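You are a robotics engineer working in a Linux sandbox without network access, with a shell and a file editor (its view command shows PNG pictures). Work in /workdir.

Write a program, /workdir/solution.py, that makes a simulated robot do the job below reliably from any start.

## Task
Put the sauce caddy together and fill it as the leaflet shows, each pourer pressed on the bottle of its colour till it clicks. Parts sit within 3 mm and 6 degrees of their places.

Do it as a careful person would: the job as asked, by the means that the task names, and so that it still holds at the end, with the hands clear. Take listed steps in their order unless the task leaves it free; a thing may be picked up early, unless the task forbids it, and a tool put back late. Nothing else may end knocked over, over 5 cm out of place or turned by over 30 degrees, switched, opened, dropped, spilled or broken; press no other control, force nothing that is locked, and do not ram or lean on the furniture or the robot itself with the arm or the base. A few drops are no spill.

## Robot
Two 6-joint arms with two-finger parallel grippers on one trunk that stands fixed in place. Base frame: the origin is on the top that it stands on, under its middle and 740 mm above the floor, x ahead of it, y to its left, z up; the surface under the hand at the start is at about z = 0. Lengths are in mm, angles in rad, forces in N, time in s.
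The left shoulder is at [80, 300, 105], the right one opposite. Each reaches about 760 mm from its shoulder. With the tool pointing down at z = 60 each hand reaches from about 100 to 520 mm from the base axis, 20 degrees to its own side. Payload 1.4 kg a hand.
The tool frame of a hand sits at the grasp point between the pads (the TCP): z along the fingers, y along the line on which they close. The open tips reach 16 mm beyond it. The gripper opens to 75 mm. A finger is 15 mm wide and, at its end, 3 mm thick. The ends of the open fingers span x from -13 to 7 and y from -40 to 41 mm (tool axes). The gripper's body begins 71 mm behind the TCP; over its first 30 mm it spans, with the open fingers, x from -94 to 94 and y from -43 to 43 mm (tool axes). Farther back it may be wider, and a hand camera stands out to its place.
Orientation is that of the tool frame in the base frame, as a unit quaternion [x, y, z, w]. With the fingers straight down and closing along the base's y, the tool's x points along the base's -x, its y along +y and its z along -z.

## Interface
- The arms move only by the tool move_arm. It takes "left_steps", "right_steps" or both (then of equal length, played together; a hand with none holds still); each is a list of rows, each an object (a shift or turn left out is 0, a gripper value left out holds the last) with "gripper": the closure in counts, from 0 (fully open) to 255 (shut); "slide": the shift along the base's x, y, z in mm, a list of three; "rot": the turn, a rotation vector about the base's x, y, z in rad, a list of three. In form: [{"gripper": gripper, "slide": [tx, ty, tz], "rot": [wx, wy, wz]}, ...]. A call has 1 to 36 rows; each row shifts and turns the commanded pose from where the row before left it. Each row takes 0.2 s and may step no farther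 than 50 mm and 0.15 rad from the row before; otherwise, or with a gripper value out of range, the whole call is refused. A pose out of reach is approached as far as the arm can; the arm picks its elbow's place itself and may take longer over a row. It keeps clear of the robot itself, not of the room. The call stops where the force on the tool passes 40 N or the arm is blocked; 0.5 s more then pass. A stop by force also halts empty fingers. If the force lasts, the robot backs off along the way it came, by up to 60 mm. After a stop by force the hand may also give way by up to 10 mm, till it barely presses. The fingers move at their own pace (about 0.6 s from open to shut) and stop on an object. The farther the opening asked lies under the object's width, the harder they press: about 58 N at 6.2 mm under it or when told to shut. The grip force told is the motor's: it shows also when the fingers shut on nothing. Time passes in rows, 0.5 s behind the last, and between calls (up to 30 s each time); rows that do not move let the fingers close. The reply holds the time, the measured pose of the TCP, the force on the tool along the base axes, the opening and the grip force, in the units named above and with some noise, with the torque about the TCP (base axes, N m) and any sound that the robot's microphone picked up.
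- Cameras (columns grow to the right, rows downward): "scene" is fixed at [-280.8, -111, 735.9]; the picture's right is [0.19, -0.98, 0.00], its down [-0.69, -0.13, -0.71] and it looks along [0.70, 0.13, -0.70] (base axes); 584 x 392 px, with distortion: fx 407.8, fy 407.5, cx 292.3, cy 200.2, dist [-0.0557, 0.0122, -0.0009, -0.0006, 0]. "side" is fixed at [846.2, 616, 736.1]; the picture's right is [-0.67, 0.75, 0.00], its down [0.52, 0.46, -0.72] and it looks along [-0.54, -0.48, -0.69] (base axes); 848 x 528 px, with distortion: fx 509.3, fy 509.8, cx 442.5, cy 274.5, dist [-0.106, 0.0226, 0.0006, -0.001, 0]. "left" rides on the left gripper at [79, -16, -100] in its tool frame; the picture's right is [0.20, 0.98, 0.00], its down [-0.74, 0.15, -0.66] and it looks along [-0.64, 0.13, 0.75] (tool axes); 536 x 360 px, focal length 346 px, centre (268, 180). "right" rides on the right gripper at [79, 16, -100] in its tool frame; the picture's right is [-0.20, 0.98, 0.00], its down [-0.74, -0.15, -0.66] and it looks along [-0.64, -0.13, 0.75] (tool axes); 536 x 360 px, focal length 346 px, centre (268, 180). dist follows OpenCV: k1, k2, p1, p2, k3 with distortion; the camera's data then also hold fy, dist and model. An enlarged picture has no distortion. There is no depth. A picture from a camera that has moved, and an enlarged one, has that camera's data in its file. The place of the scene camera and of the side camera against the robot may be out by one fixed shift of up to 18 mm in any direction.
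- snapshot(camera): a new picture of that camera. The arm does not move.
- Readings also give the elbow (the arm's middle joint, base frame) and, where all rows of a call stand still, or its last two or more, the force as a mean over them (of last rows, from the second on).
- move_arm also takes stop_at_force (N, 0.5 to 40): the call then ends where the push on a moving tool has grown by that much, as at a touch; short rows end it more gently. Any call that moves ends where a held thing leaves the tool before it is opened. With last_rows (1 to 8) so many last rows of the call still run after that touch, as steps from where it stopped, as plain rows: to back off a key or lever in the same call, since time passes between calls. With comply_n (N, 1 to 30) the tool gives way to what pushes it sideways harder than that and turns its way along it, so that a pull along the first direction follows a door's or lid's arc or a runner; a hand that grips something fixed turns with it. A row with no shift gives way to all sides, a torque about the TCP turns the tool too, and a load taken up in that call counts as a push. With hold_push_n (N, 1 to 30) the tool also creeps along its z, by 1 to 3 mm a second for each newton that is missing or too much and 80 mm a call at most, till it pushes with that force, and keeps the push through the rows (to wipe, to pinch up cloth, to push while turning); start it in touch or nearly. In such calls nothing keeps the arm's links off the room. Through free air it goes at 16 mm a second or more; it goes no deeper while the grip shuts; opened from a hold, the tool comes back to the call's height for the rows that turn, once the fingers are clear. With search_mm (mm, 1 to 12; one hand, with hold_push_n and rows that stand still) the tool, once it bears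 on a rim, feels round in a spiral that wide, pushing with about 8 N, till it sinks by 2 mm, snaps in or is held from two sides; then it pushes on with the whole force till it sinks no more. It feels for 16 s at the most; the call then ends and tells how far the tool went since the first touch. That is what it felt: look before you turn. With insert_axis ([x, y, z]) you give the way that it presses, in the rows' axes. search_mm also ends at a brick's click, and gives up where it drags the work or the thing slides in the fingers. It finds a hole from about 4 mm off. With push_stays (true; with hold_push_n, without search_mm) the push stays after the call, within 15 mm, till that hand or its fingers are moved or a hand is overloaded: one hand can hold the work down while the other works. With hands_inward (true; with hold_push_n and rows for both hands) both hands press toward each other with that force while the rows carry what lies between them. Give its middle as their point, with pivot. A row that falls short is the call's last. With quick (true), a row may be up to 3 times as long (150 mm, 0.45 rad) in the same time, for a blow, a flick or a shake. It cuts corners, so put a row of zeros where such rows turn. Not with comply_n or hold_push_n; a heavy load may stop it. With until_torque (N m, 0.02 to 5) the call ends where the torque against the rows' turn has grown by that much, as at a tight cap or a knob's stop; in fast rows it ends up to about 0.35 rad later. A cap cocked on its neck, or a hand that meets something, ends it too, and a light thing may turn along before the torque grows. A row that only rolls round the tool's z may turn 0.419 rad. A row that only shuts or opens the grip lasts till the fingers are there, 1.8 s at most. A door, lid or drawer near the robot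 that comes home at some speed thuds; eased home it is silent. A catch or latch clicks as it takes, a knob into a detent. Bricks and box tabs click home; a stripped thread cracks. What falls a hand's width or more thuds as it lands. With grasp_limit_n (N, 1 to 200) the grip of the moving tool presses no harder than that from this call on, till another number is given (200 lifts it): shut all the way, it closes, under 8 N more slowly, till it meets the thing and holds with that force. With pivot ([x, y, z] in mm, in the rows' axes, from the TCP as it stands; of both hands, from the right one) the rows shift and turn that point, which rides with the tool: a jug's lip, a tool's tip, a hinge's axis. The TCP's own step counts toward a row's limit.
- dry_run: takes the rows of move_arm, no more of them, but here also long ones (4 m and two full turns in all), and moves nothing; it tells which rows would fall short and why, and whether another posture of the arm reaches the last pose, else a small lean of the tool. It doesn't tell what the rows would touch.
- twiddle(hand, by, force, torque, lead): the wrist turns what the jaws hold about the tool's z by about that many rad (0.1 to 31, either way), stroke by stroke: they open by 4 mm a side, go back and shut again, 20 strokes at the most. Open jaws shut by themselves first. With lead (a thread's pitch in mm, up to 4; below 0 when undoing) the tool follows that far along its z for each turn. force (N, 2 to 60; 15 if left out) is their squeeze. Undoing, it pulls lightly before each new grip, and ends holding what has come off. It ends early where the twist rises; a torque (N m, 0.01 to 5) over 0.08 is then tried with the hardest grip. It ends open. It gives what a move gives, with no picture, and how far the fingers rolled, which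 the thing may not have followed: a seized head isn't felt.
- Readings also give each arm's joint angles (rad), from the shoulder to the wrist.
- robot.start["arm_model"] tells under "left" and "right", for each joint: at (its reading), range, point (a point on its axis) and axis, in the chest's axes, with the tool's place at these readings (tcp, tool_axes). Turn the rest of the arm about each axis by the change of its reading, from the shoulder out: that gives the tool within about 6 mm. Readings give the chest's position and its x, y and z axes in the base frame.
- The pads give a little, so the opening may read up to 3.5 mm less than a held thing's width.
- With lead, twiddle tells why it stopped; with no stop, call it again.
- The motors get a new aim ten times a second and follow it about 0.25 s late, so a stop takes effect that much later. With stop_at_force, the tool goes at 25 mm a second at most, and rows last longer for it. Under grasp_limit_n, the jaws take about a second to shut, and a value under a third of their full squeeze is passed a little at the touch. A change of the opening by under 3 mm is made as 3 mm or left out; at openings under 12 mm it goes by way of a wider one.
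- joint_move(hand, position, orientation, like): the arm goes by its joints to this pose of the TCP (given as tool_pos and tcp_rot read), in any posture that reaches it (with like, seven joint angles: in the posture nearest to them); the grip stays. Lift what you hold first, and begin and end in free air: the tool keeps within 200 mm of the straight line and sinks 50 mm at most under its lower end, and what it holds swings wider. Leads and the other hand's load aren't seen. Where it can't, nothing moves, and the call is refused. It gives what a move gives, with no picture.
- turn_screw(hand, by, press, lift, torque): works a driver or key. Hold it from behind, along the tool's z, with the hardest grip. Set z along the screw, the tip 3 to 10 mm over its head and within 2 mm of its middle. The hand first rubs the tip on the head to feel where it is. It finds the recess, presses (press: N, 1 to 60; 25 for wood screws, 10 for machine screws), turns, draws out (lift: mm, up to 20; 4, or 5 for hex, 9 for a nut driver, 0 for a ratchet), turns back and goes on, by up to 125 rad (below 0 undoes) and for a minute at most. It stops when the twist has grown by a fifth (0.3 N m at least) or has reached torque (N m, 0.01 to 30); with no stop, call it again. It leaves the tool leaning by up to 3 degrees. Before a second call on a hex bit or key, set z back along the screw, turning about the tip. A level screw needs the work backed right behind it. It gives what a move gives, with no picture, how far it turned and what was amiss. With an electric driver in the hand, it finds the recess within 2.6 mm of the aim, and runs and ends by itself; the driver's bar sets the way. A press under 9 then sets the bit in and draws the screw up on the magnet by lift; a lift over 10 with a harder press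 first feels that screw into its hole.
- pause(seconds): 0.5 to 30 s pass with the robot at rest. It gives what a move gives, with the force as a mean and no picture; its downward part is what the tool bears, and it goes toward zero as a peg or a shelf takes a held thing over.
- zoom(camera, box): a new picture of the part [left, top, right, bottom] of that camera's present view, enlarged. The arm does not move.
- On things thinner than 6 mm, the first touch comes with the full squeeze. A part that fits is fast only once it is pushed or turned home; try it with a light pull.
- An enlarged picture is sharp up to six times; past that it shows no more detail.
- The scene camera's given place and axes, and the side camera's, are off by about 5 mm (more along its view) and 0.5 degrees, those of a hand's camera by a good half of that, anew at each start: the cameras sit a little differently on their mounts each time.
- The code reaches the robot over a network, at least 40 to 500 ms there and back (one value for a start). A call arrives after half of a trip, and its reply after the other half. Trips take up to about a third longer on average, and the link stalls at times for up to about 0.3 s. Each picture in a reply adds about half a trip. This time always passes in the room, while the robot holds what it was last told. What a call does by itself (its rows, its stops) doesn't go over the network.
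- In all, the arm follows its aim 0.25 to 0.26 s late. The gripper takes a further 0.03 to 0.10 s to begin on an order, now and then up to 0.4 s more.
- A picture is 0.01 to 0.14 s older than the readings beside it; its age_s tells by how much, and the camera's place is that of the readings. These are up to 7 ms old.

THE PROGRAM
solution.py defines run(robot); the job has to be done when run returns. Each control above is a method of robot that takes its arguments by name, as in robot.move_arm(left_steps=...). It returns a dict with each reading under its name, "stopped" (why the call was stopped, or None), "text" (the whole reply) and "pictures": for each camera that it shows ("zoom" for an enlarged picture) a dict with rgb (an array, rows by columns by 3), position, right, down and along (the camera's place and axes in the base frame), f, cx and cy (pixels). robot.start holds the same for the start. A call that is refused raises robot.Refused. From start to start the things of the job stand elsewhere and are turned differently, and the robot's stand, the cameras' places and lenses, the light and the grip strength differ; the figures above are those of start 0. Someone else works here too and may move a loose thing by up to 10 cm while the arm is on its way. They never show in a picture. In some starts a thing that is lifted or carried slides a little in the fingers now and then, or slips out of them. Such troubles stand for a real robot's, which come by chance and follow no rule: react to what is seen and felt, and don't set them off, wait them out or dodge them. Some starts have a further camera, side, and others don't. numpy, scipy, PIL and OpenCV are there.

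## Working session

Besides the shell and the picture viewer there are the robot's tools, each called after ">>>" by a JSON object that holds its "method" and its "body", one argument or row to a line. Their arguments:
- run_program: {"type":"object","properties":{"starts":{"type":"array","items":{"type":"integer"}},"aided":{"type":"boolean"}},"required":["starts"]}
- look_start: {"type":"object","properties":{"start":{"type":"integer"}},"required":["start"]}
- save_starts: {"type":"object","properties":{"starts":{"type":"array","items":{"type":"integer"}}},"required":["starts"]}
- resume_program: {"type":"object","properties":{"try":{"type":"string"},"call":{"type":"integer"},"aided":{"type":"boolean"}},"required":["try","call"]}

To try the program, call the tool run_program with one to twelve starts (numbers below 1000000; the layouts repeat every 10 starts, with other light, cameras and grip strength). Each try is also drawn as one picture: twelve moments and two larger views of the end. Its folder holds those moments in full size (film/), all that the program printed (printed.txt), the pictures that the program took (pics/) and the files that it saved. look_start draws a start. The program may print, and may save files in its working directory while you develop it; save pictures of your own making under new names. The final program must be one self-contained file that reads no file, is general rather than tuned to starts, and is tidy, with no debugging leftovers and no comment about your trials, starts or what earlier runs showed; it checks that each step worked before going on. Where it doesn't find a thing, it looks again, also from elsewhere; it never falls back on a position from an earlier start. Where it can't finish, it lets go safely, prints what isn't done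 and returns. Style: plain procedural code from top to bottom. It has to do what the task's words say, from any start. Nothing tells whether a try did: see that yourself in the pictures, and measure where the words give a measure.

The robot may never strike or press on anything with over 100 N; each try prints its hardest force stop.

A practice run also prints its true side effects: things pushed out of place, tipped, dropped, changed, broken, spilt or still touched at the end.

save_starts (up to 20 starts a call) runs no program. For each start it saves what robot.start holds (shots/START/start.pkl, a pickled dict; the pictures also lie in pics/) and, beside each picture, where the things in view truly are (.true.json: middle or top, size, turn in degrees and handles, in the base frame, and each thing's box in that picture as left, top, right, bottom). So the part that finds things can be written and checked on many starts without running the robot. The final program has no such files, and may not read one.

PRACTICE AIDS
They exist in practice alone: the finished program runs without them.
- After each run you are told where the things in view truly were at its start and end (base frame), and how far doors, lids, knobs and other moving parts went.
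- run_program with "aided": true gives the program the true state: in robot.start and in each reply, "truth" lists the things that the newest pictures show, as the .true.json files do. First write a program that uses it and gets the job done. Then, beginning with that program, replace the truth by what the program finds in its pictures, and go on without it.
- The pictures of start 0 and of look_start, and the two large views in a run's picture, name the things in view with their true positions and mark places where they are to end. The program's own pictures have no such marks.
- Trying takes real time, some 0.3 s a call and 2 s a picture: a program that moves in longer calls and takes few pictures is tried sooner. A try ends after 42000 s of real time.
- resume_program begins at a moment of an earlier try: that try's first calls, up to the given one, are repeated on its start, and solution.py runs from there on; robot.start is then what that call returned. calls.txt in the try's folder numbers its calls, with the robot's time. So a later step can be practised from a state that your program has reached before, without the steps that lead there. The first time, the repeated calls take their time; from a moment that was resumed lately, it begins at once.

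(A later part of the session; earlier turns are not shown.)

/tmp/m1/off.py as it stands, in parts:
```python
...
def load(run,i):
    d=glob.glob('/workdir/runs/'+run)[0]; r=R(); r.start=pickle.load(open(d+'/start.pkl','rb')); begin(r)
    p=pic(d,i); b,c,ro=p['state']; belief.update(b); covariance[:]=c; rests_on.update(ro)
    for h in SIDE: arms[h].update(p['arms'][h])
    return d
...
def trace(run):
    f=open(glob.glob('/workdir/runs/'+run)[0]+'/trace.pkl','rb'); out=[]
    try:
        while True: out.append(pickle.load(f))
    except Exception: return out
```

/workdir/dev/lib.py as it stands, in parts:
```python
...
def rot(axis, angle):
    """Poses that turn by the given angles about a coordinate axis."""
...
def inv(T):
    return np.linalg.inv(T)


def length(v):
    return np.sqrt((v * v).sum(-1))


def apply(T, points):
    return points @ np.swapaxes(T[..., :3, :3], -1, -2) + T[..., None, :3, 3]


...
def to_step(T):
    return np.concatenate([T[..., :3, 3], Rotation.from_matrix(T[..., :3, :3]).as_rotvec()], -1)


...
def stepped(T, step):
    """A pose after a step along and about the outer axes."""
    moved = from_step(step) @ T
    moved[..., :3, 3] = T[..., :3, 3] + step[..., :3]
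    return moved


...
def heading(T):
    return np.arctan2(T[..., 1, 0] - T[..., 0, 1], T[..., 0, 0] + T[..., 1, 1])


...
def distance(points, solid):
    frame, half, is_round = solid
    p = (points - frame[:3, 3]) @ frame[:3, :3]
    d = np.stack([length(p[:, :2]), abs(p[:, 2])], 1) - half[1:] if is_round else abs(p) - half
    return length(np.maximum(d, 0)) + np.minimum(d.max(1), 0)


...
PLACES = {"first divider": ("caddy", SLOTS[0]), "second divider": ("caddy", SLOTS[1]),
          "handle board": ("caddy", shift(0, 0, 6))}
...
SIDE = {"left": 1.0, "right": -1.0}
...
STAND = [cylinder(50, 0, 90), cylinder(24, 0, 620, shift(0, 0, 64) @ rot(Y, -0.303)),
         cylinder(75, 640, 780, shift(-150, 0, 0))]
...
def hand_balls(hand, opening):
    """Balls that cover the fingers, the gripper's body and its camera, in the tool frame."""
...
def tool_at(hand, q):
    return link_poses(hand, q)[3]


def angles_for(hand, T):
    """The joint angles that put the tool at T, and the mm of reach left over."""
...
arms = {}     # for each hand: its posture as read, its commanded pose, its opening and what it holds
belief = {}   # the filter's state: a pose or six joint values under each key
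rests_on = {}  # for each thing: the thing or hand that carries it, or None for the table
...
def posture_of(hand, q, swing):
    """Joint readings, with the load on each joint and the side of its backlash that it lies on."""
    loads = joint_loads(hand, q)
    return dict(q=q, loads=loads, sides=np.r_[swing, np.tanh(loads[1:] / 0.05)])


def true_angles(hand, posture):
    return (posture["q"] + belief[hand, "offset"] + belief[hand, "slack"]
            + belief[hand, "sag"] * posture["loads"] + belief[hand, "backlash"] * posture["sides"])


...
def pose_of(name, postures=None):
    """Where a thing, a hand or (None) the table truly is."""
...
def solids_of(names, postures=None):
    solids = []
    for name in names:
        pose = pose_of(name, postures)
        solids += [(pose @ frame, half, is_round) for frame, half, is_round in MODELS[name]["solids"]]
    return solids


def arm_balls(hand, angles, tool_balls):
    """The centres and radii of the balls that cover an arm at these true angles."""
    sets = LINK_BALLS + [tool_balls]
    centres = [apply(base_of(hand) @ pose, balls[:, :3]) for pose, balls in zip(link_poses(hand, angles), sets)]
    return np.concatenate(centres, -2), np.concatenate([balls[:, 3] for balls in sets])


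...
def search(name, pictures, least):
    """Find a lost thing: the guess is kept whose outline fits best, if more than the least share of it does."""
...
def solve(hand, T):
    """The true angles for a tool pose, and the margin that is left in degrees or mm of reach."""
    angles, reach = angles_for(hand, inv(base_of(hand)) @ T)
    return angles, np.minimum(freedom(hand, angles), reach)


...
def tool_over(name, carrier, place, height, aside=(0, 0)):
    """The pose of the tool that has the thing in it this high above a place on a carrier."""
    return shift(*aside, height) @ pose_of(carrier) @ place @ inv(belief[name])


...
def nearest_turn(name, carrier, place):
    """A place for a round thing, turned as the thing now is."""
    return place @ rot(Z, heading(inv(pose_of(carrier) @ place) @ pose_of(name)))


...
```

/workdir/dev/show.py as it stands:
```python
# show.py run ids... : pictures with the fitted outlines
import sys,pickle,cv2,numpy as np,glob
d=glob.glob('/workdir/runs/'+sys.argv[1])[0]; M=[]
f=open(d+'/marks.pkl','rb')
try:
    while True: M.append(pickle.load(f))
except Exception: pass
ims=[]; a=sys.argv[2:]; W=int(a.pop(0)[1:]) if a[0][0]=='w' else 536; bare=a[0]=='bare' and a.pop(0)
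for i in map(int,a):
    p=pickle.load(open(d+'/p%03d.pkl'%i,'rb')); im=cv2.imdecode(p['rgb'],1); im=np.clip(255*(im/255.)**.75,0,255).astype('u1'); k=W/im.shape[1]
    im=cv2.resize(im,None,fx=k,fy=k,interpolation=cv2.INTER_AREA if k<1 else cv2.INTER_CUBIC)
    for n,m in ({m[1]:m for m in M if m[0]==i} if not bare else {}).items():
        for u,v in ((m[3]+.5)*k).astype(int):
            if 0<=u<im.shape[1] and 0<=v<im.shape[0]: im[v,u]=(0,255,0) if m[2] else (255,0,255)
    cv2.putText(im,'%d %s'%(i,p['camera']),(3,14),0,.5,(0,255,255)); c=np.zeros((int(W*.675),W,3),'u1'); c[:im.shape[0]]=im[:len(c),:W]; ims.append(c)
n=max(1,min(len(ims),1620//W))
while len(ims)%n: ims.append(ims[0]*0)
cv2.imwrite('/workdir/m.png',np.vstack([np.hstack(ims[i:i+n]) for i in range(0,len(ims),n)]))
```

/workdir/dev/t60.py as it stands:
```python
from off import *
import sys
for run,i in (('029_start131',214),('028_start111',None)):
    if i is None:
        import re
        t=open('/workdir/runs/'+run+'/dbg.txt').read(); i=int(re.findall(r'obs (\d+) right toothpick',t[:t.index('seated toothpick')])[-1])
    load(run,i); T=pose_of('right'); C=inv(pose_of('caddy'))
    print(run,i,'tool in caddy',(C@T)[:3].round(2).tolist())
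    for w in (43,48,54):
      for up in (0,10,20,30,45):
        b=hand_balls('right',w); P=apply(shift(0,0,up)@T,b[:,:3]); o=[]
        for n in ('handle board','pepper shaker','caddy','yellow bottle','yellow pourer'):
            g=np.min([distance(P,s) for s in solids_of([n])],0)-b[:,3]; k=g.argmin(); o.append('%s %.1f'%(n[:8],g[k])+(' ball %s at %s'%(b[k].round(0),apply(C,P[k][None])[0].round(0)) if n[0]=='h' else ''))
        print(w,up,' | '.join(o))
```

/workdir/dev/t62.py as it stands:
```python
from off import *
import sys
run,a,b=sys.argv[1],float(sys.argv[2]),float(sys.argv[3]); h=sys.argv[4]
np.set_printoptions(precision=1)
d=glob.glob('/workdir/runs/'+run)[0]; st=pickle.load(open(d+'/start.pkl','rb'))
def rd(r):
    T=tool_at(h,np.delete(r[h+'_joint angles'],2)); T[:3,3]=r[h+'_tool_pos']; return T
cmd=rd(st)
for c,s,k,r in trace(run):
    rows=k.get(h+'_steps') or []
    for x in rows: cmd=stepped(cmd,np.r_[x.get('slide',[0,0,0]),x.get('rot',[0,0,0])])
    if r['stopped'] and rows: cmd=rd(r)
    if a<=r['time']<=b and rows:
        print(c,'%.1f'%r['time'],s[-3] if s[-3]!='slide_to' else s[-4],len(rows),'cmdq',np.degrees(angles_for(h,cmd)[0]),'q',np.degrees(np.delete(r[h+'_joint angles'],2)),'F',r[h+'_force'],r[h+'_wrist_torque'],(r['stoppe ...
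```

```bash
cd /workdir/dev; cat > t63.py <<'E'
from off import *
load('029_start135',306); h='left'; T=pose_of(h); C=inv(pose_of('caddy'))
print('tool in caddy',(C@T)[:3].round(2).tolist(), np.degrees(true_angles(h,arms[h])))
G=tool_over('chilli pot','caddy',nearest_turn('chilli pot',*PLACES['chilli pot']),46)
print('goal',(C@G)[:3].round(2).tolist(),np.degrees(solve(h,G)[0]))
for T in (T,G):
    a=solve(h,T)[0]; b=hand_balls(h,44); P,r=arm_balls(h,a,b); 
    for n in ('handle board','red bottle','red pourer','blue pourer','caddy','leaflet'):
        g=np.min([distance(P,s) for s in solids_of([n])],0)-r; k=g.argmin(); print(n,'%.1f'%g[k],k,apply(inv(T),P[k][None])[0].round(0),apply(C,P[k][None])[0].round(0))
    g=np.min([distance(P,s) for s in STAND],0)-r; print('stand',g[5:].min())
    # handle top corner in the tool frame
    print(apply(inv(T)@pose_of('handle board'),np.array([[-45,-3,150.],[-45,3,150],[0,-3,150]])))
E
python3 t63.py; python3 show.py 029_start135 w800 bare 307 308
```

```text
tool in caddy [[0.63, 0.76, -0.15, -86.06], [0.76, -0.64, -0.09, -37.93], [-0.17, -0.06, -0.98, 113.75]] [29.32 50.5  34.04 86.27 92.28 37.26]
goal [[0.64, 0.77, -0.05, -61.25], [0.76, -0.64, -0.07, -32.53], [-0.08, 0.01, -1.0, 112.51]] [29.36 50.53 34.44 91.98 92.45 37.2 ]
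handle board 44.5 74 [ -4.  33. -49.] [-56. -58. 161.]
red bottle 50.4 15 [  5. -24.  14.] [-103.  -20.  101.]
red pourer 47.2 35 [  3. -26.  -7.] [-103.  -18.  122.]
blue pourer 65.8 116 [  86.  -18. -108.] [-29.  49. 207.]
caddy 50.2 16 [ 5. 24. 14.] [-67. -50.  98.]
leaflet 249.0 15 [  5. -24.  14.] [-103.  -20.  101.]
stand 223.36790716693474
[[ 44.4    5.81 -50.83]
 [ 48.98   1.97 -51.38]
 [ 72.5   40.26 -57.81]]
handle board 30.1 53 [  0. -29. -26.] [-82. -12. 138.]
red bottle 32.2 15 [  5. -24.  14.] [-77. -14.  98.]
red pourer 28.7 35 [  3. -26.  -7.] [-79. -13. 119.]
blue pourer 68.3 36 [ 3. 26. -7.] [-39. -46. 119.]
caddy 50.9 17 [ -0. -24.  14.] [-80. -19.  98.]
leaflet 264.1 19 [ -6. -24.  14.] [-84. -23.  99.]
stand 223.62644441088685
[[ 28.41  -6.76 -46.09]
 [ 33.   -10.59 -46.52]
 [ 57.11  27.83 -48.38]]
```

View /workdir/m.png

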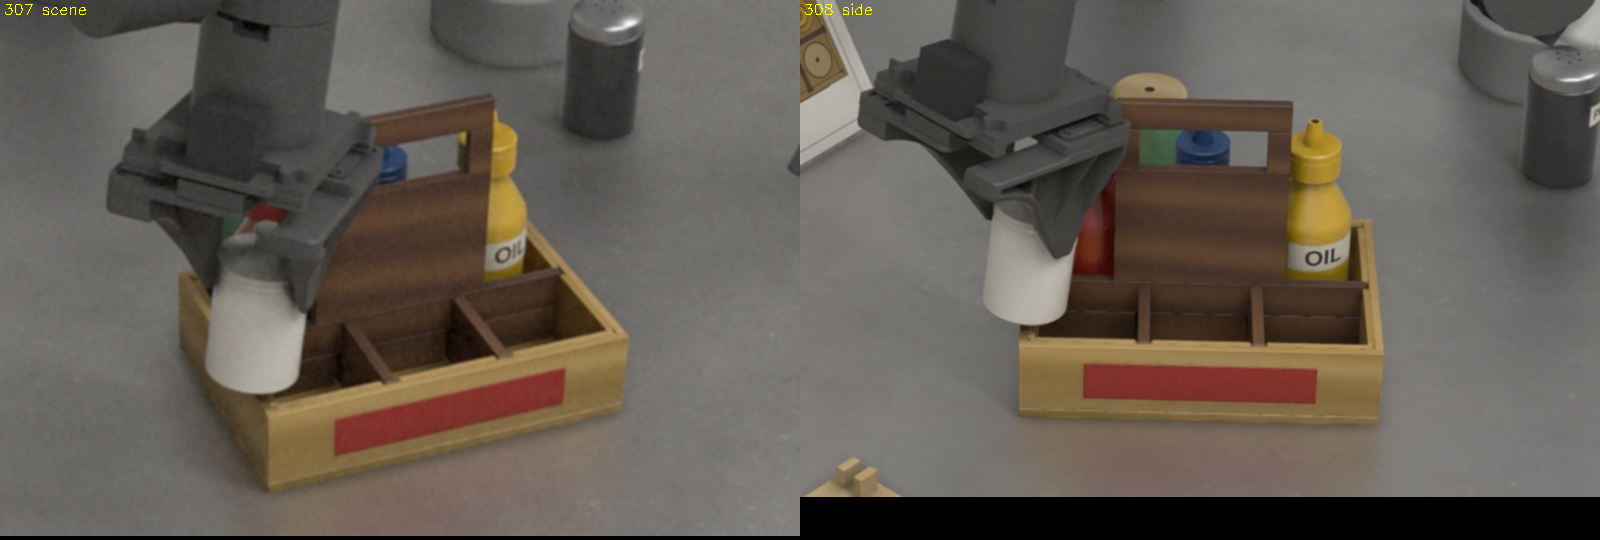

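```bash
cd /workdir/dev; cat > t64.py <<'E'
import glob,re,numpy as np,collections
R=collections.defaultdict(list)
for f in sorted(glob.glob('/workdir/runs/02[0-9]_*/dbg.txt')):
    for l in open(f):
        m=re.search(r' (lined|seated) (.*?) bel \[(.*?)\]',l)
        if m:
            v=np.array(m.group(3).split(),float); k=m.group(2).split()[-1]
            R[m.group(1),k].append((np.hypot(*v[:2]),f.split('/')[-2],l.split()[0]))
for k,v in R.items():
    a=np.array([x[0] for x in v]); print(k,len(a),np.percentile(a,[50,90,97,99]).round(1),[(round(float(x[0]),1),x[1],x[2]) for x in sorted(v)[::-1] if '135' not in x[1]][:4])
E
python3 t64.py; cat mock.py; cat ../two.sh; cat ../e_tmp.py | head -20; cat ../ed.py
```

```text
('lined', 'divider') 150 [0.4 1.1 1.4 1.6] [(1.8, '029_start134', '296'), (1.6, '020_start62', '214'), (1.5, '027_start24', '731'), (1.4, '025_start84', '529')]
('seated', 'divider') 116 [0.7 1.4 1.6 1.7] [(1.9, '028_start114', '337'), (1.7, '029_start133', '296'), (1.7, '025_start84', '425'), (1.7, '020_start49', '251')]
('lined', 'board') 59 [0.4 1.1 1.4 1.5] [(1.7, '020_start49', '360'), (1.5, '025_start84', '647'), (1.4, '029_start134', '355'), (1.4, '029_start139', '375')]
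('seated', 'board') 55 [0.9 1.8 2.  2.2] [(2.3, '024_start63', '425'), (2.1, '025_start84', '665'), (2.0, '028_start121', '467'), (2.0, '029_start134', '370')]
('lined', 'bottle') 292 [0.5 3.1 7.6 9. ] [(10.6, '026_start10', '980'), (10.3, '026_start10', '971'), (9.2, '026_start10', '940'), (9.0, '026_start10', '460')]
('seated', 'bottle') 481 [0.5 1.  1.5 1.6] [(2.1, '026_start10', '563'), (1.9, '024_start70', '772'), (1.7, '028_start113', '1672'), (1.6, '020_start45', '701')]
('lined', 'pourer') 256 [0.4 1.4 2.  2.2] [(3.0, '020_start67', '916'), (2.3, '028_start123', '981'), (2.2, '028_start123', '954'), (2.1, '020_start62', '593')]
('seated', 'pourer') 4 [0.8 0.9 0.9 0.9] [(0.9, '028_start115', '616'), (0.9, '027_start24', '249'), (0.7, '020_start45', '730'), (0.2, '024_start61', '191')]
('lined', 'pot') 365 [ 1.1  2.7 15.1 32. ] [(3.9, '026_start11', '2679'), (3.6, '026_start16', '3011'), (3.3, '026_start16', '2988'), (3.1, '026_start16', '3103')]
('seated', 'pot') 141 [0.5 1.1 1.6 2. ] [(3.7, '029_start133', '865'), (2.0, '025_start84', '465'), (1.9, '027_start21', '1500'), (1.7, '025_start85', '1316')]
('lined', 'shaker') 347 [1.5 2.7 3.1 4.5] [(54.1, '026_start11', '2044'), (34.0, '026_start16', '2379'), (18.4, '026_start11', '2056'), (4.8, '026_start16', '1211')]
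('seated', 'shaker') 73 [ 0.4  1.2  1.5 22.4] [(33.9, '026_start16', '2381'), (18.0, '026_start11', '2058'), (1.5, '020_start49', '845'), (1.5, '029_start133', '962')]
# kinematic rehearsal of the whole job on made-up layouts: mock.py half first last [v]
import sys,time,traceback
from off import *
def layout(seed):
    g=np.random.default_rng(seed); U=g.uniform; world(0)
    for n in SMALL: put(n,None,NOWHERE,on_table(1))
    gap=lambda P,names: np.min([distance(P,so) for so in solids_of(names)])
    skin=lambda n: apply(pose_of(n),MODELS[n]['skin'])
    while True:
        L=inv(shift(U(310,555),U(-510,-335),0)@rot(Z,np.radians(U(133,185))))
        H=L@shift(U(-390,-125),U(-450,-275),0)@rot(Z,np.radians(U(-24,16))); C=L@shift(U(-130,110),U(-540,-210),0)@rot(Z,U(-3.14,3.14))
        for n,P in (('leaflet',L),('holder',H),('caddy',C)): put(n,None,P,on_table(1))
        hs=length(abs(H[:2,3])-(80,300))
        if 440<hs<700 and 560<length(H[:2,3])<745 and 345<length(C[:2,3])<535 and gap(skin('caddy'),['leaflet'])>45 and gap(skin('caddy'),['holder'])>75 and gap(skin('holder'),['leaflet'])>68 and abs(H[1,3])<440 and C[1,3]<340: break
    pts=[]
    for n in SMALL:
        while True:
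            p=np.array([[U(-65,575),U(-260,330),15]]); sh=length(abs(p[0,:2])-(80,300))
            if 112<sh<550 and length(p[0,:2])>86 and all(length(p[0]-q)>58 for q in pts) and gap(p,['caddy'])>50 and gap(p,['holder'])>75 and gap(p,['leaflet'])>38 and min(distance(p,so)[0] for so in STAND)>45: break
        pts.append(p[0]); put(n,None,shift(*p[0,:2],0),on_table(1))
class Mock:
    class Refused(Exception): pass
    def __init__(s): s.T={h:tool_at(h,PARKED[h]) for h in SIDE}; s.w={h:75. for h in SIDE}; s.t=0; s.target=None
    def reply(s):
        r=dict(stopped=None,time=s.t)
        for h in SIDE: r.update({h+'_joint angles':np.insert(angles_for(h,s.T[h])[0],2,0),h+'_tool_pos':s.T[h][:3,3],h+'_force':[0,0,0],h+'_width':s.w[h],h+'_grasp_force':0})
        return r
    def move_arm(s,**k):
        for h in SIDE:
            for row in k.get(h+'_steps',[]):
                st=np.r_[row.get('slide',[0,0,0]),row.get('rot',[0,0,0])]; s.t+=.2
                if length(st[:3])>50 or length(st[3:])>.15: log.append('REFUSED %s'%st); raise s.Refused('row')
                s.T[h]=stepped(s.T[h],st); q,reach=angles_for(h,s.T[h])
                if min(freedom(h,q),reach)<-.5: log.append('LIMIT %s %.1f %s'%(h,min(freedom(h,q),reach),[f.name for f in traceback.extract_stack()[-6:-2]]))
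                if 'gripper' in row: s.w[h]=75*(1-row['gripper']/255) if row['gripper']<255 else s.target-1
        return s.reply()
log=[]; V='v' in sys.argv
def say(*a):
    t=' '.join(map(str,a))
    if V: print(t,flush=True)
    if a[0] in ('SETBACK','plan drag'): log.append(t[:60])
    if a[0]=='plan': cnt.append(a[1]); worst.append((float(a[3].split()[1]),a[1]))
lib.say=say; lib.relative=lambda *a: None
lib.look=lambda *a,**k: True; lib.check=lambda *a: True; lib.tiles=lambda: []; lib.close_ups=lambda n: []; lib.take_picture=lambda c,*a: planned_picture(c,rig['shots'][c])
lib.survey=lambda: None; lib.draw_back=lambda h: None; lib.press_on=lambda *a: True; lib.begin=lambda r: None; lib.unsettle=lambda *a: None
_th=lib.take_hold
def take_hold(name,hand,grasp): rig['robot'].target=width_at(name,grasp); return _th(name,hand,grasp)
lib.take_hold=take_hold
if __name__=='__main__':
  half,a,b=map(int,sys.argv[1:4])
  for seed in range(a+half,b,2):
    world(seed) if seed<10 else layout(seed)
    R_=Mock(); rig['robot']=R_; log.clear(); cnt=[]; worst=[(0,'')]; lib.chance=np.random.default_rng(seed)
    for h in SIDE: arms[h]['aim']=R_.T[h]
    note(R_.reply()); t0=time.process_time(); C0,H0=pose_of('caddy'),pose_of('holder'); out=[]; lib.print=lambda *a: out.append(' '.join(map(str,a)))
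    try: lib.run(R_)
    except Exception: out.append(traceback.format_exc()[-400:])
    print(seed,'OK' if out[0].startswith('The caddy') and not far_from(pose_of('holder'),H0) else 'FAIL '+' '.join(out)[:120],'cad',ps(C0),ps(pose_of('caddy')),'hold',ps(H0),'moves',len(cnt),'worst %.1f %s'%max(worst),'cpu %.0f'%(time.process_time()-t0),[l for l in dict.fromkeys(log) if 'drag' not in l][:4],flush=True)
#!/bin/bash
# two.sh script [args]: run halves 0 and 1 in parallel
cd /workdir/dev; s=$1; shift
OMP_NUM_THREADS=1 python3 $s 0 "$@" > /tmp/a.txt 2>&1 & OMP_NUM_THREADS=1 python3 $s 1 "$@" > /tmp/b.txt 2>&1; wait; cat /tmp/a.txt /tmp/b.txt
from ed import *
sub('h_plan.py','''def loose_things():''','''def in_its_cell(name):
    carrier, place = PLACES[name]
    return name in SMALL and rests_on[name] == carrier == "caddy" and length((place - belief[name])[:3, 3]) < 10


def loose_things():''')
sub('i_skills.py','''    in_its_cell = name in SMALL and carrier == rests_on[name] == "caddy" and length((place - belief[name])[:3, 3]) < 10
    pick_up(name, hand, take[0], 2.5 if in_its_cell else clear_height(rests_on[name]) + 10)
    if in_its_cell:
        set_down(name, carrier, nearest_turn(name, carrier, place))
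    else:
        deliver(name, carrier, place)
''','''    if carrier == "caddy" and in_its_cell(name):
        pick_up(name, hand, take[0], 2.5)
        set_down(name, carrier, nearest_turn(name, carrier, place))
    else:
        pick_up(name, hand, take[0], clear_height(rests_on[name]) + 10)
        deliver(name, carrier, place)
''')
import os
os.chdir('/workdir/src')
def sub(f,a,b):
    s=open(f).read(); assert s.count(a)==1,(f,a[:60],s.count(a)); open(f,'w').write(s.replace(a,b))
def func(f,name,new):
    import re
    s=open(f).read(); m=re.search(r'^def '+name+r'\(.*?(?=^\S)',s+'#',re.S|re.M); assert m,name
    open(f,'w').write(s[:m.start()]+(new.rstrip('\n')+'\n\n\n' if new else '')+s[m.end():])
```

```bash
cd /workdir/dev; cat > t65.py <<'E'
from off import *
import sys,os
np.set_printoptions(precision=1)
for d in sorted(glob.glob('/workdir/runs/02[0-9]_*')):
    if not all(os.path.exists(d+'/'+f) for f in ('trace.pkl','end.pkl','start.pkl')): continue
    st=pickle.load(open(d+'/start.pkl','rb')); b=pickle.load(open(d+'/end.pkl','rb'))[0]; tr=trace(d.split('/')[-1]); belief.update(b)
    for h in SIDE:
        def rd(r):
            T=tool_at(h,np.delete(r[h+'_joint angles'],2)); T[:3,3]=r[h+'_tool_pos']; return T
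        cmd=rd(st); bad=[]; mx=0
        for c,s,k,r in tr:
            rows=k.get(h+'_steps') or []
            for x in rows: cmd=stepped(cmd,np.r_[x.get('slide',[0,0,0]),x.get('rot',[0,0,0])])
            if (r['stopped'] or any('out of reach' in a for a in r)) and rows: cmd=rd(r); continue
            if rows:
                q=np.delete(r[h+'_joint angles'],2); e=np.degrees(angles_for(h,cmd)[0]-q); t=np.degrees(true_angles(h,posture_of(h,q,0)))
                tq=length(np.array(r[h+'_wrist_torque']))
                if abs(e[3])<1.2: mx=max(mx,t[3])
                if e[3]>2.5 and tq>0.15 and t[3]>70 and 'press' not in s[-2]+s[-3]: bad.append((r['time'],e[3],t,tq))
        if bad: print(d.split('/')[-1],h,'off4 %.1f'%np.degrees(b[h,'offset'][3]),'free max %.1f'%mx,len(bad),*['\n     %.0f lag %.1f true %s tq %.2f'%x for x in bad[::max(1,len(bad)//4)]])
        elif mx>86: print(d.split('/')[-1],h,'off4 %.1f'%np.degrees(b[h,'offset'][3]),'free max %.1f'%mx)
E
python3 t65.py
```

```text
024_start56 left off4 4.2 free max 86.3
025_start85 left off4 4.1 free max 86.8
026_start12 left off4 1.3 free max 87.7
026_start15 left off4 4.4 free max 87.9
026_start16 left off4 3.8 free max 88.5
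027_start26 left off4 3.7 free max 87.1 1 
     1737 lag 5.3 true [143.7 -57.6 118.7  83.2  67.9 -24.1] tq 0.36
028_start116 left off4 4.0 free max 86.2
029_start135 left off4 4.1 free max 88.6 36 
     1294 lag 6.1 true [29.6 50.7 34.1 86.5 92.7 37.4] tq 0.55 
     1313 lag 4.1 true [29.4 50.7 34.5 86.5 92.2 37.4] tq 0.36 
     1367 lag 3.4 true [29.4 51.9 32.5 85.8 92.  37.2] tq 0.29 
     1409 lag 4.2 true [29.  52.  31.8 85.7 91.7 36.9] tq 0.42
029_start147 left off4 -0.4 free max 86.5
```

```bash
cd /workdir/dev; grep -E 'lined|lowered|plan|SETBACK' ../runs/026_start10/dbg.txt | awk '$1>430 && $1<520 || $1>925 && $1<1000' | cut -c1-170 | head -24; python3 t62.py 026_start10 452 462 left | cut -c1-170|head; python3 t62.py 026_start10 452 462 right | cut -c1-170|head;  grep -E 'lined|lowered|plan|SETBACK|seated|placed' ../runs/029_start133/dbg.txt | awk '$1>830 && $1<900' | cut -c1-170
```

```text
 442 lined red bottle bel [ 7.   5.1 51.5] lean 3.0 true [ 6.6  5.4 51. ] tilt 1 0 F [-0.3 -0.4  3.7]
 443 lowered red bottle bel [ 9.2  5.8 52.9] lean 4.0 true [ 8.6  5.4 52. ] tilt 2 0 F [ 0.3  0.2 -1.6]
 451 lined red bottle bel [ 6.3  4.4 51.6] lean 2.9 true [ 6.6  4.4 51. ] tilt 2 0 F [ 1.  -0.4  2.5]
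 452 lowered red bottle bel [ 8.1  5.9 52.7] lean 3.9 true [ 7.6  6.4 52. ] tilt 1 0 F [ 0.8  0.8 -0.3]
 460 lined red bottle bel [ 6.5  6.2 51.4] lean 2.6 true [ 7.6  6.5 50.9] tilt 1 0 F [-0.9  0.8  1.1]
 461 lowered red bottle bel [ 7.6  7.9 52.1] lean 3.8 true [ 7.6  7.5 51.9] tilt 1 0 F [-0.2  2.3 -0.4]
 472 lined red bottle bel [ 3.   4.7 51. ] lean 2.7 true [ 3.6  5.5 50.9] tilt 1 0 F [ 0.  -0.6  3.2]
 473 lowered red bottle bel [ 4.5  6.7 52.1] lean 4.0 true [ 4.6  7.5 50.9] tilt 2 0 F [0.3 2.1 0.5]
 479 lined red bottle bel [ 6.1  4.9 50.7] lean 2.6 true [ 6.6  5.5 50.9] tilt 2 0 F [-0.8 -1.2  1.6]
 481 lowered red bottle bel [ 6.9  6.2 51.2] lean 3.5 true [ 6.6  6.5 50.9] tilt 3 0 F [-0.1 -0.1 -2. ]
 487 lined red bottle bel [ 3.8  6.3 50.8] lean 2.5 true [ 4.6  6.5 49.9] tilt 2 0 F [0.  1.7 1.2]
 488 lowered red bottle bel [ 4.6  7.2 51.1] lean 3.1 true [ 4.6  7.5 50.9] tilt 3 0 F [-0.1 -0.7 -1.5]
 500 lined red bottle bel [ 2.9  4.6 50.3] lean 2.6 true [ 3.6  5.3 49.9] tilt 3 0 F [-1.4  2.2  0.9]
 501 lowered red bottle bel [ 2.7  5.8 50.8] lean 3.5 true [ 1.6  6.3 49.9] tilt 3 0 F [-0.1  0.8 -1.1]
 508 lined red bottle bel [ 4.8  5.5 50.5] lean 2.2 true [ 5.6  8.1 49.9] tilt 3 0 F [-0.9  1.4  2. ]
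 510 lowered red bottle bel [ 5.4  7.9 50.9] lean 3.2 true [ 2.6  9.1 49.9] tilt 3 0 F [-0.4  1.6 -1.8]
 517 lined red bottle bel [ 0.3  5.8 50.2] lean 2.1 true [ 0.6  8.  49.9] tilt 3 0 F [-0.9  1.8  1.1]
 518 lowered red bottle bel [ 0.8  7.6 50.8] lean 2.9 true [-0.4  8.  49.9] tilt 4 0 F [-0.3  2.4 -2.3]
 928 lined blue bottle bel [-5.1  7.3 47. ] lean 2.3 true [-6.5  7.2 47.9] tilt 5 0 F [-3.3  0.6  7.6]
 930 lowered blue bottle bel [-4.   7.2 47.3] lean 2.3 true [-4.5  7.2 47.9] tilt 7 0 F [-2.9  0.7  0.9]
 940 lined blue bottle bel [-6.2  6.8 47.2] lean 2.3 true [-6.5  7.2 47.9] tilt 5 0 F [-2.5  0.6  8.4]
 941 lowered blue bottle bel [-4.   6.9 47.3] lean 2.4 true [-4.5  7.2 47.9] tilt 6 0 F [-2.3  1.8 -0.4]
 949 lined blue bottle bel [-2.3  5.6 47. ] lean 2.3 true [-1.5  7.2 47.9] tilt 5 0 F [-3.   1.   6.3]
 950 lowered blue bottle bel [ 2.4  4.5 46.9] lean 2.3 true [ 2.5  5.2 46.9] tilt 6 0 F [ 0.9  0.7 -1. ]
293 452.1 lead_in 9 cmdq [ 45.9 -24.1 135.5  38.2 140.4  51.7] q [ 46.  -24.2 135.7  38.2 140.5  51.9] F [0.8, 0.8, -0.3] [0.03, -0.05, -0.01] stopped in row 2 (le [("lef
294 453.0 lead_in 1 cmdq [ 45.9 -24.2 135.1  38.6 140.4  51.7] q [ 46.  -24.3 135.3  39.  140.2  52.3] F [-0.3, 1.5, -2.3] [0.03, -0.08, 0.0]  [("left joints allow a turn
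299 455.4 line_up 3 cmdq [ 46.8 -25.  137.4  35.7 143.   51.2] q [ 46.7 -25.2 137.2  36.6 141.7  51.8] F [0.5, -1.6, 3.0] [0.01, 0.08, -0.03]  [("left joints allow a turn
300 456.3 settle 1 cmdq [ 46.9 -24.9 137.3  35.9 142.7  51.5] q [ 46.9 -25.1 137.2  36.6 141.9  51.9] F [-0.7, 0.7, 2.4] [0.09, 0.02, -0.03]  [("left joints allow a turn 
301 457.2 settle 1 cmdq [ 46.9 -24.9 137.3  36.2 142.3  51.8] q [ 46.8 -25.  137.2  36.6 142.1  52. ] F [0.6, -0.8, 2.7] [0.07, 0.06, -0.02]  [("left joints allow a turn 
302 458.0 settle 1 cmdq [ 46.9 -24.9 137.2  36.4 142.   52. ] q [ 46.7 -25.2 137.2  36.7 141.9  52.3] F [1.2, -0.8, 1.2] [0.12, -0.05, -0.01]  [("left joints allow a turn
303 458.9 settle 1 cmdq [ 47.  -24.9 137.2  36.6 141.6  52.2] q [ 47.  -25.1 137.1  36.9 142.1  52.8] F [1.6, -0.3, 1.6] [0.05, 0.03, -0.04]  [("left joints allow a turn 
304 459.8 settle 1 cmdq [ 47.  -24.9 137.1  36.8 141.2  52.3] q [ 46.9 -25.  137.   37.  142.   52.8] F [-0.9, 0.8, 1.1] [0.12, 0.01, 0.02]  [("left joints allow a turn a
305 460.9 lead_in 9 cmdq [ 47.  -24.6 137.   36.7 143.1  52.3] q [ 47.1 -24.5 137.   36.8 143.2  52.4] F [-0.2, 2.3, -0.4] [0.07, -0.08, 0.0] stopped in row 2 (le [("left
306 461.8 lead_in 1 cmdq [ 47.  -24.7 136.6  37.2 143.1  52.3] q [ 47.1 -24.7 136.6  37.7 142.6  52.8] F [0.4, 0.0, -0.1] [0.04, -0.04, 0.04]  [("left joints allow a turn
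 850 lined chilli pot bel [ 0.9  0.7 46.1] lean 0.2 true [ 0.9  0.5 46. ] tilt 0 0 F [-0.5 -0.1  0.1]
 852 lowered chilli pot bel [1.6 0.3 5.4] lean 0.2 true [ 0.9 -0.5  6. ] tilt 0 0 F [ 0.  -0.1 -0.3]
 865 seated chilli pot bel [ 2.8 -2.4  2.4] lean 0.8 true [ 2.9 -2.5  3. ] tilt 1 0 F [-0.4  1.1  2.3]
 868 placed chilli pot bel [ 2.6 -3.1  0. ] lean 0.1 true [ 3.  -3.5 -0. ] tilt 0 0
 868 plan chilli pot right cost 2.2 tilt 10
 894 seated chilli pot bel [-0.4  0.1  0.9] lean 0.1 true [-0.  -0.5 -0. ] tilt 1 0 F [-2.9 -2.1  0.1]
 898 placed chilli pot bel [ 0.  -0.1 -0. ] lean 0.1 true [-0.  -0.5 -0. ] tilt 0 0
 898 plan pepper shaker right cost 1.7 tilt 10
```

```bash
cd /workdir/dev; python3 t60.py | cut -c1-220; grep -nE 'toothpick|JUMP|STOPPED' ../runs/029_start131/dbg.txt | awk -F: '$1>300' | grep -vE 'guess|truth' | head -40 | cut -c1-170
```

```text
029_start131 214 tool in caddy [[0.01, 1.0, -0.01, 58.35], [0.94, -0.01, 0.33, -29.17], [0.33, -0.01, -0.94, 67.25]]
43 0 handle b 14.6 ball [  5. -23.  14.   2.] at [ 35. -19.  56.] | pepper s 7.6 | caddy 5.4 | yellow b 30.2 | yellow p 49.6
43 10 handle b 14.6 ball [  5. -23.  14.   2.] at [ 35. -19.  66.] | pepper s 9.9 | caddy 14.6 | yellow b 30.2 | yellow p 46.1
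43 20 handle b 14.6 ball [  5. -23.  14.   2.] at [ 35. -19.  76.] | pepper s 11.9 | caddy 24.4 | yellow b 30.4 | yellow p 42.7
43 30 handle b 14.6 ball [  5. -23.  14.   2.] at [ 35. -19.  86.] | pepper s 13.2 | caddy 34.3 | yellow b 32.8 | yellow p 39.4
43 45 handle b 14.7 ball [  5. -23.  14.   2.] at [ 35. -20. 101.] | pepper s 21.6 | caddy 49.2 | yellow b 39.9 | yellow p 37.8
48 0 handle b 14.6 ball [  5. -26.  14.   2.] at [ 33. -19.  56.] | pepper s 5.3 | caddy 4.3 | yellow b 31.3 | yellow p 50.5
48 10 handle b 14.6 ball [  5. -26.  14.   2.] at [ 33. -19.  66.] | pepper s 7.6 | caddy 14.1 | yellow b 31.4 | yellow p 47.1
48 20 handle b 14.6 ball [  5. -26.  14.   2.] at [ 33. -19.  76.] | pepper s 9.4 | caddy 24.1 | yellow b 31.5 | yellow p 43.7
48 30 handle b 14.6 ball [  5. -26.  14.   2.] at [ 33. -19.  86.] | pepper s 10.8 | caddy 34.1 | yellow b 33.8 | yellow p 40.5
48 45 handle b 14.7 ball [  5. -26.  14.   2.] at [ 33. -20. 101.] | pepper s 20.1 | caddy 49.1 | yellow b 40.8 | yellow p 38.9
54 0 handle b 14.5 ball [  5. -29.  14.   2.] at [ 30. -19.  56.] | pepper s 2.7 | caddy 4.0 | yellow b 32.8 | yellow p 51.7
54 10 handle b 14.6 ball [  5. -29.  14.   2.] at [ 30. -19.  66.] | pepper s 4.8 | caddy 14.0 | yellow b 32.8 | yellow p 48.3
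54 20 handle b 14.6 ball [  5. -29.  14.   2.] at [ 30. -19.  76.] | pepper s 6.4 | caddy 24.0 | yellow b 33.0 | yellow p 45.0
54 30 handle b 14.6 ball [  5. -29.  14.   2.] at [ 30. -19.  86.] | pepper s 8.0 | caddy 34.0 | yellow b 35.2 | yellow p 41.9
54 45 handle b 14.6 ball [  5. -29.  14.   2.] at [ 30. -19. 101.] | pepper s 18.0 | caddy 49.0 | yellow b 42.1 | yellow p 40.4
028_start111 232 tool in caddy [[0.01, 1.0, 0.0, 59.94], [0.94, -0.01, 0.34, -30.06], [0.34, -0.0, -0.94, 68.94]]
43 0 handle b 15.3 ball [  5. -23.  14.   2.] at [ 37. -20.  58.] | pepper s 9.2 | caddy 6.3 | yellow b 31.8 | yellow p 50.8
43 10 handle b 15.4 ball [  5. -23.  14.   2.] at [ 37. -20.  68.] | pepper s 11.6 | caddy 16.1 | yellow b 31.9 | yellow p 47.3
43 20 handle b 15.4 ball [  5. -23.  14.   2.] at [ 37. -20.  78.] | pepper s 13.2 | caddy 26.0 | yellow b 32.2 | yellow p 43.9
43 30 handle b 15.5 ball [  5. -23.  14.   2.] at [ 37. -20.  88.] | pepper s 14.9 | caddy 36.0 | yellow b 35.0 | yellow p 40.7
43 45 handle b 15.5 ball [  5. -23.  14.   2.] at [ 37. -20. 103.] | pepper s 23.6 | caddy 51.0 | yellow b 42.2 | yellow p 39.6
48 0 handle b 15.3 ball [  5. -26.  14.   2.] at [ 34. -20.  58.] | pepper s 7.0 | caddy 5.9 | yellow b 32.8 | yellow p 51.7
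48 10 handle b 15.4 ball [  5. -26.  14.   2.] at [ 34. -20.  68.] | pepper s 9.3 | caddy 15.9 | yellow b 32.9 | yellow p 48.2
48 20 handle b 15.4 ball [  5. -26.  14.   2.] at [ 34. -20.  78.] | pepper s 10.7 | caddy 25.9 | yellow b 33.2 | yellow p 44.8
48 30 handle b 15.4 ball [  5. -26.  14.   2.] at [ 34. -20.  88.] | pepper s 12.5 | caddy 35.9 | yellow b 35.9 | yellow p 41.7
48 45 handle b 15.5 ball [  5. -26.  14.   2.] at [ 34. -20. 103.] | pepper s 22.1 | caddy 50.9 | yellow b 43.1 | yellow p 40.6
54 0 handle b 15.3 ball [  5. -29.  14.   2.] at [ 31. -20.  58.] | pepper s 4.5 | caddy 5.9 | yellow b 34.2 | yellow p 52.8
54 10 handle b 15.3 ball [  5. -29.  14.   2.] at [ 31. -20.  68.] | pepper s 6.5 | caddy 15.9 | yellow b 34.2 | yellow p 49.4
54 20 handle b 15.4 ball [  5. -29.  14.   2.] at [ 31. -20.  78.] | pepper s 7.8 | caddy 25.9 | yellow b 34.6 | yellow p 46.1
54 30 handle b 15.4 ball [  5. -29.  14.   2.] at [ 31. -20.  88.] | pepper s 9.7 | caddy 35.9 | yellow b 37.1 | yellow p 43.0
54 45 handle b 15.5 ball [  5. -29.  14.   2.] at [ 31. -20. 103.] | pepper s 20.0 | caddy 50.9 | yellow b 44.3 | yellow p 41.9
687: 662 JUMP blue bottle [-1.  5.  3.] on caddy at [414.0, 24.0, 60.0] tilt 1
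765: 761 JUMP yellow bottle [-3.  4.  4.] on caddy at [471.0, 28.0, 61.0] tilt 1
768: 762 JUMP yellow bottle [ 1.  -3.1 -4. ] on left at [470.0, 29.0, 59.0] tilt 1
792: 785 JUMP chilli pot [-34.  50.   0.] on None at [239.0, -154.0, 39.0] tilt 0
879: 795 > still_there toothpick pot
880: 795   obs 179 side toothpick pot OK sup 0.74 d2 15 n 183 step [ 1.3 -5.3 -8.4  0.   0.  -0. ] sig [0.6 2.3 3.6]
881: 795   obs 173 scene toothpick pot OK sup 0.84 d2 2 n 182 step [-3.8 -1.8 -2.6 -0.  -0.   0. ] sig [4.5 2.2 3. ]
882: 795   obs 175 scene toothpick pot OK sup 0.84 d2 2 n 182 step [-2.1 -1.  -1.6 -0.   0.   0. ] sig [4.5 2.2 3. ]
883: 795   obs 174 scene toothpick pot OK sup 0.84 d2 2 n 182 step [-3.  -1.5 -2.2 -0.  -0.   0. ] sig [4.5 2.2 3. ]
884: 795   obs 180 side toothpick pot OK sup 0.83 d2 7 n 69 step [  1.5  -7.2 -11.    0.   -0.    0. ] sig [1.1 4.3 6.6]
885: 795   obs 178 scene toothpick pot OK sup 0.86 d2 3 n 52 step [-3.1 -1.5 -2.3 -0.   0.   0. ] sig [7.1 3.4 5. ]
890: 803 JUMP chilli pot [ 34.  -50.6  -0.2] on None at [239.0, -154.0, 39.0] tilt 0
933: 882 JUMP pepper shaker [ 2.7 -5.4 -0.3] on right at [431.0, -56.0, 114.0] tilt 1
955: 904 plan toothpick pot right cost 2.0 tilt 20
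956: 904 > pick_up toothpick pot right
959: 911   obs 206 right toothpick pot OK sup 0.77 d2 6 n 173 step [-0.2  0.3 -1.8 -0.1  0.1 -0. ] sig [1.3 1.3 1.1]
960: 918 gripped toothpick pot width 43.3 force 34.4
962: 919 > lead_in toothpick pot caddy
967: 926   obs 207 right toothpick pot OK sup 0.85 d2 5 n 136 step [ 0.8  0.4  0.9  0.5 -0.   0. ] sig [1.  0.9 1.1]
968: 926   obs 208 scene toothpick pot OK sup 0.86 d2 14 n 134 step [ 3.  -1.2  0.3  0.1 -0.1 -0.3] sig [1.1 3.2 2.9]
969: 926   obs 209 side toothpick pot OK sup 0.84 d2 7 n 62 step [-0.3  1.4  1.9  0.  -0.  -0. ] sig [4.2 0.8 4.4]
970: 928 lined toothpick pot bel [-0.3 -0.3 46. ] lean 0.4 true [-1.7  2.4 45.9] tilt 1 0 F [-2.5 -1.2 -1.6]
971: 930 STOPPED stopped in row 4 (right hand): touch
972: 930 lowered toothpick pot bel [-0.3 -0.5 32.7] lean 0.6 true [-1.7  1.4 31.9] tilt 1 0 F [ 0.3  0.2 -1.1]
978: 935   obs 211 right toothpick pot OK sup 0.84 d2 1 n 134 step [-0.2  0.2 -0.1  0.2  0.   0. ] sig [0.8 0.8 1.1]
979: 935   obs 212 scene toothpick pot OK sup 0.85 d2 4 n 134 step [-1.  -0.3 -0.1 -0.1 -0.1  0.1] sig [0.8 3.1 2.8]
980: 935   obs 213 left toothpick pot OK sup 0.81 d2 1 n 89 step [-0.1 -0.5 -1.3 -0.1  0.1 -0. ] sig [1.6 1.1 1.6]
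981: 937 lined toothpick pot bel [-0.2 -0.2 46.2] lean 0.5 true [-1.7  2.3 45.9] tilt 1 0 F [-1.5 -0.2 -1.6]
982: 939 lowered toothpick pot bel [ 1.4 -0.5  3.4] lean 0.4 true [-0.7  2.3  3.9] tilt 1 0 F [1.5 0.2 0.2]
984: 939 > set_down toothpick pot caddy
986: 940   obs 214 right toothpick pot OK sup 0.82 d2 2 n 134 step [-0.  -0.1 -1.   0.2  0.1  0. ] sig [0.8 0.8 1.1]
987: 940   obs 215 scene toothpick pot OK sup 0.86 d2 5 n 80 step [-1.4  0.5  0.6 -0.  -0.1  0.1] sig [1.3 5.3 4.9]
988: 940   obs 216 left toothpick pot OK sup 0.81 d2 1 n 45 step [-0.7  0.2  0.4 -0.  -0.   0. ] sig [2.4 0.7 2.3]
989: 945 STOPPED stopped in row 1 (right hand): touch
990: 947 seated toothpick pot bel [-0.  -0.2 -0.3] lean 0.3 true [-0.7  1.3 -0.1] tilt 0 0 F [-4.8 -1.2 -1.7]
991: 955 JUMP caddy [ 12. -18.   0.] on None at [429.0, -28.0, 23.0] tilt 0
992: 955 JUMP first divider [ 13. -20.   0.] on caddy at [400.0, -32.0, 26.0] tilt 0
993: 955 JUMP second divider [ 12. -18.   0.] on caddy at [458.0, -24.0, 26.0] tilt 0
994: 955 JUMP handle board [ 12. -18.   0.] on caddy at [429.0, -27.0, 81.0] tilt 1
995: 955 JUMP chilli pot [ 14. -23.   0.] on caddy at [375.0, -69.0, 45.0] tilt 0
```

```bash
cd /workdir/dev; cat > t66.py <<'E'
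from off import *
import os,re
out=[]
for d in sorted(glob.glob('/workdir/runs/02[4-9]_*')):
    if not all(os.path.exists(d+'/'+f) for f in ('trace.pkl','dbg.txt','start.pkl')): continue
    run=d.split('/')[-1]; t=open(d+'/dbg.txt').read(); tr=trace(run)
    for m in re.finditer(r'(\d+) seated (chilli pot|pepper shaker|toothpick pot)',t):
        n=m.group(2); ids=re.findall(r'obs (\d+) (left|right) '+n,t[:m.start()])
        try: load(run,int(ids[-1][0]))
        except Exception: continue
        h=rests_on[n]
        if h not in SIDE: continue
        C=inv(pose_of('caddy')); P=C@pose_of(n)
        if P[2,3]<5 or length(P[:2,3]-PLACES[n][1][:2,3])>8: continue
        T=PLACES[n][1]@rot(Z,heading(P))@inv(belief[n])
        t0=int(m.group(1)); rel=[(k,r) for c,s,k,r in tr if r['time']>=t0-.5 and 'let_go' in s and 'gripper' in (k.get(h+'_steps') or [{}])[0]][:1]
        if not rel: continue
        k,r=rel[0]; want=75*(1-k[h+'_steps'][0]['gripper']/255)
        tips=apply(T,np.array([[x,s*(want/2+3),16] for x in (-6,7) for s in (-1,1)])); rr=tips[:,:2]-PLACES[n][1][:2,3]
        over=abs(rr).max(1)-26.5
        out.append((tips[over>0,2].min() if (over>0).any() else 99,run,h,n[:6],'tilt %.0f'%(np.degrees(np.arcsin(T[2,0]))),'over %.1f'%over.max(),'short %.1f'%(want-r[h+'_width']),'eye',to_step(belief[h,'eye'])[:3].round(1)))
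out.sort(key=lambda o:o[0]); print(len(out),sum(o[0]<99 for o in out))
for o in out[:45]: print('%.1f'%o[0],*o[1:])
E
python3 t66.py
```

```text
122 122
47.5 029_start131 right toothp tilt 20 over 4.4 short 7.2 eye [ 0.5 -1.9 -4.5]
47.7 029_start139 right chilli tilt 10 over 4.4 short -0.1 eye [ 0.1 -4.3  0.7]
47.7 029_start139 right toothp tilt 30 over 6.1 short 0.1 eye [ 0.2 -4.2  0.8]
47.8 025_start70 left toothp tilt -10 over 4.1 short 0.4 eye [ 0.9 -2.3  3.7]
47.9 027_start24 left toothp tilt 10 over 4.9 short 0.0 eye [-1.5 -3.1  3.8]
48.0 028_start113 right pepper tilt 20 over 6.4 short 0.0 eye [ 1.2 -0.4 -2.4]
48.1 028_start115 left pepper tilt 10 over 4.4 short 0.2 eye [ 0.6 -2.6  0.4]
48.1 025_start87 left chilli tilt 30 over 4.4 short 0.3 eye [-1.1  0.4  4.4]
48.2 029_start137 left chilli tilt 30 over 5.6 short 0.2 eye [-0.7 -4.3  2.2]
48.2 028_start111 right toothp tilt 20 over 3.6 short 5.4 eye [-1.3 -3.5  4. ]
48.3 029_start147 right toothp tilt 10 over 4.7 short -0.3 eye [-1.3 -2.1  4.7]
48.4 029_start137 left pepper tilt 9 over 4.4 short 0.2 eye [-0.8 -4.1  2.2]
48.4 028_start117 left pepper tilt 9 over 4.8 short 0.1 eye [-0.5 -3.7 -4.2]
48.4 028_start115 left chilli tilt 10 over 4.8 short 0.1 eye [ 0.6 -2.6  0.2]
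48.4 024_start73 right toothp tilt -0 over 4.6 short 0.1 eye [-0.8 -0.5 -0.4]
48.5 027_start24 right pepper tilt -10 over 3.4 short 0.0 eye [ 3.7 -0.7 -3.2]
48.5 027_start21 right pepper tilt -10 over 3.4 short 0.3 eye [-0.5 -4.3  3.3]
48.5 029_start130 left pepper tilt -10 over 3.4 short -0.1 eye [-1.  -2.7 -1.6]
48.5 028_start110 left toothp tilt -10 over 4.0 short -0.2 eye [ 0.2  1.8 -0.4]
48.6 025_start70 left pepper tilt -10 over 3.4 short 0.0 eye [ 0.9 -2.2  3.6]
48.6 029_start147 right toothp tilt 10 over 4.7 short -0.3 eye [-1.3 -2.2  4.7]
48.6 027_start20 left pepper tilt -10 over 3.4 short -0.2 eye [-0.  -0.2 -6.2]
48.6 028_start111 right chilli tilt -0 over 4.3 short 0.1 eye [-1.3 -3.6  3.9]
48.6 025_start84 left toothp tilt 20 over 3.6 short -0.1 eye [-0.9 -1.7 -2.9]
48.6 028_start119 left chilli tilt -40 over 7.0 short 0.1 eye [-2.9 -1.1  3.1]
48.7 028_start118 left toothp tilt -10 over 4.4 short 0.1 eye [-0.3  2.  -3.6]
48.7 029_start136 right toothp tilt -40 over 6.5 short 0.0 eye [ 1.6 -1.5 -0. ]
48.7 029_start137 right toothp tilt 10 over 5.4 short 0.2 eye [ 1.5 -2.5  1.8]
48.7 029_start134 left toothp tilt 20 over 3.9 short 0.3 eye [-0.8 -0.3 -2.8]
48.8 029_start147 right toothp tilt 10 over 4.7 short -0.3 eye [-1.3 -2.1  4.7]
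48.8 028_start123 left chilli tilt 40 over 8.2 short -0.1 eye [-2.2 -4.   1.9]
48.9 027_start24 right chilli tilt -10 over 3.5 short 0.1 eye [ 3.7 -0.7 -3.1]
49.0 024_start56 left chilli tilt -10 over 1.1 short -0.1 eye [-3.   0.1  1.4]
49.0 027_start20 left toothp tilt -10 over 3.6 short -0.2 eye [-0.  -0.2 -6.1]
49.1 024_start63 left chilli tilt -40 over 6.9 short 0.0 eye [-1.5 -3.1 -1.8]
49.1 028_start123 right toothp tilt -0 over 1.9 short 0.1 eye [-0.4 -1.2 -5.7]
49.2 028_start123 right pepper tilt -10 over 3.5 short -0.1 eye [-0.5 -1.2 -5.9]
49.2 028_start123 right pepper tilt -10 over 3.6 short 0.1 eye [-0.5 -1.2 -5.9]
49.2 029_start143 right toothp tilt -0 over 1.8 short 0.0 eye [-1.1  0.5 -0.1]
49.2 024_start63 right toothp tilt -0 over 0.6 short -0.1 eye [ 2.3  0.4 -3. ]
49.2 027_start22 left toothp tilt -0 over 0.9 short 0.0 eye [-3.5 -4.3 -4.9]
49.2 028_start110 left chilli tilt 0 over 1.1 short 0.1 eye [ 0.2  1.8 -0.4]
49.2 029_start131 right chilli tilt -0 over 5.3 short 0.1 eye [ 0.6 -1.8 -4.7]
49.2 025_start87 right toothp tilt 10 over 4.7 short -0.3 eye [ 0.5 -2.1  3.7]
49.3 027_start23 right chilli tilt 10 over 4.1 short 0.0 eye [-0.4  3.4 -0.8]
```

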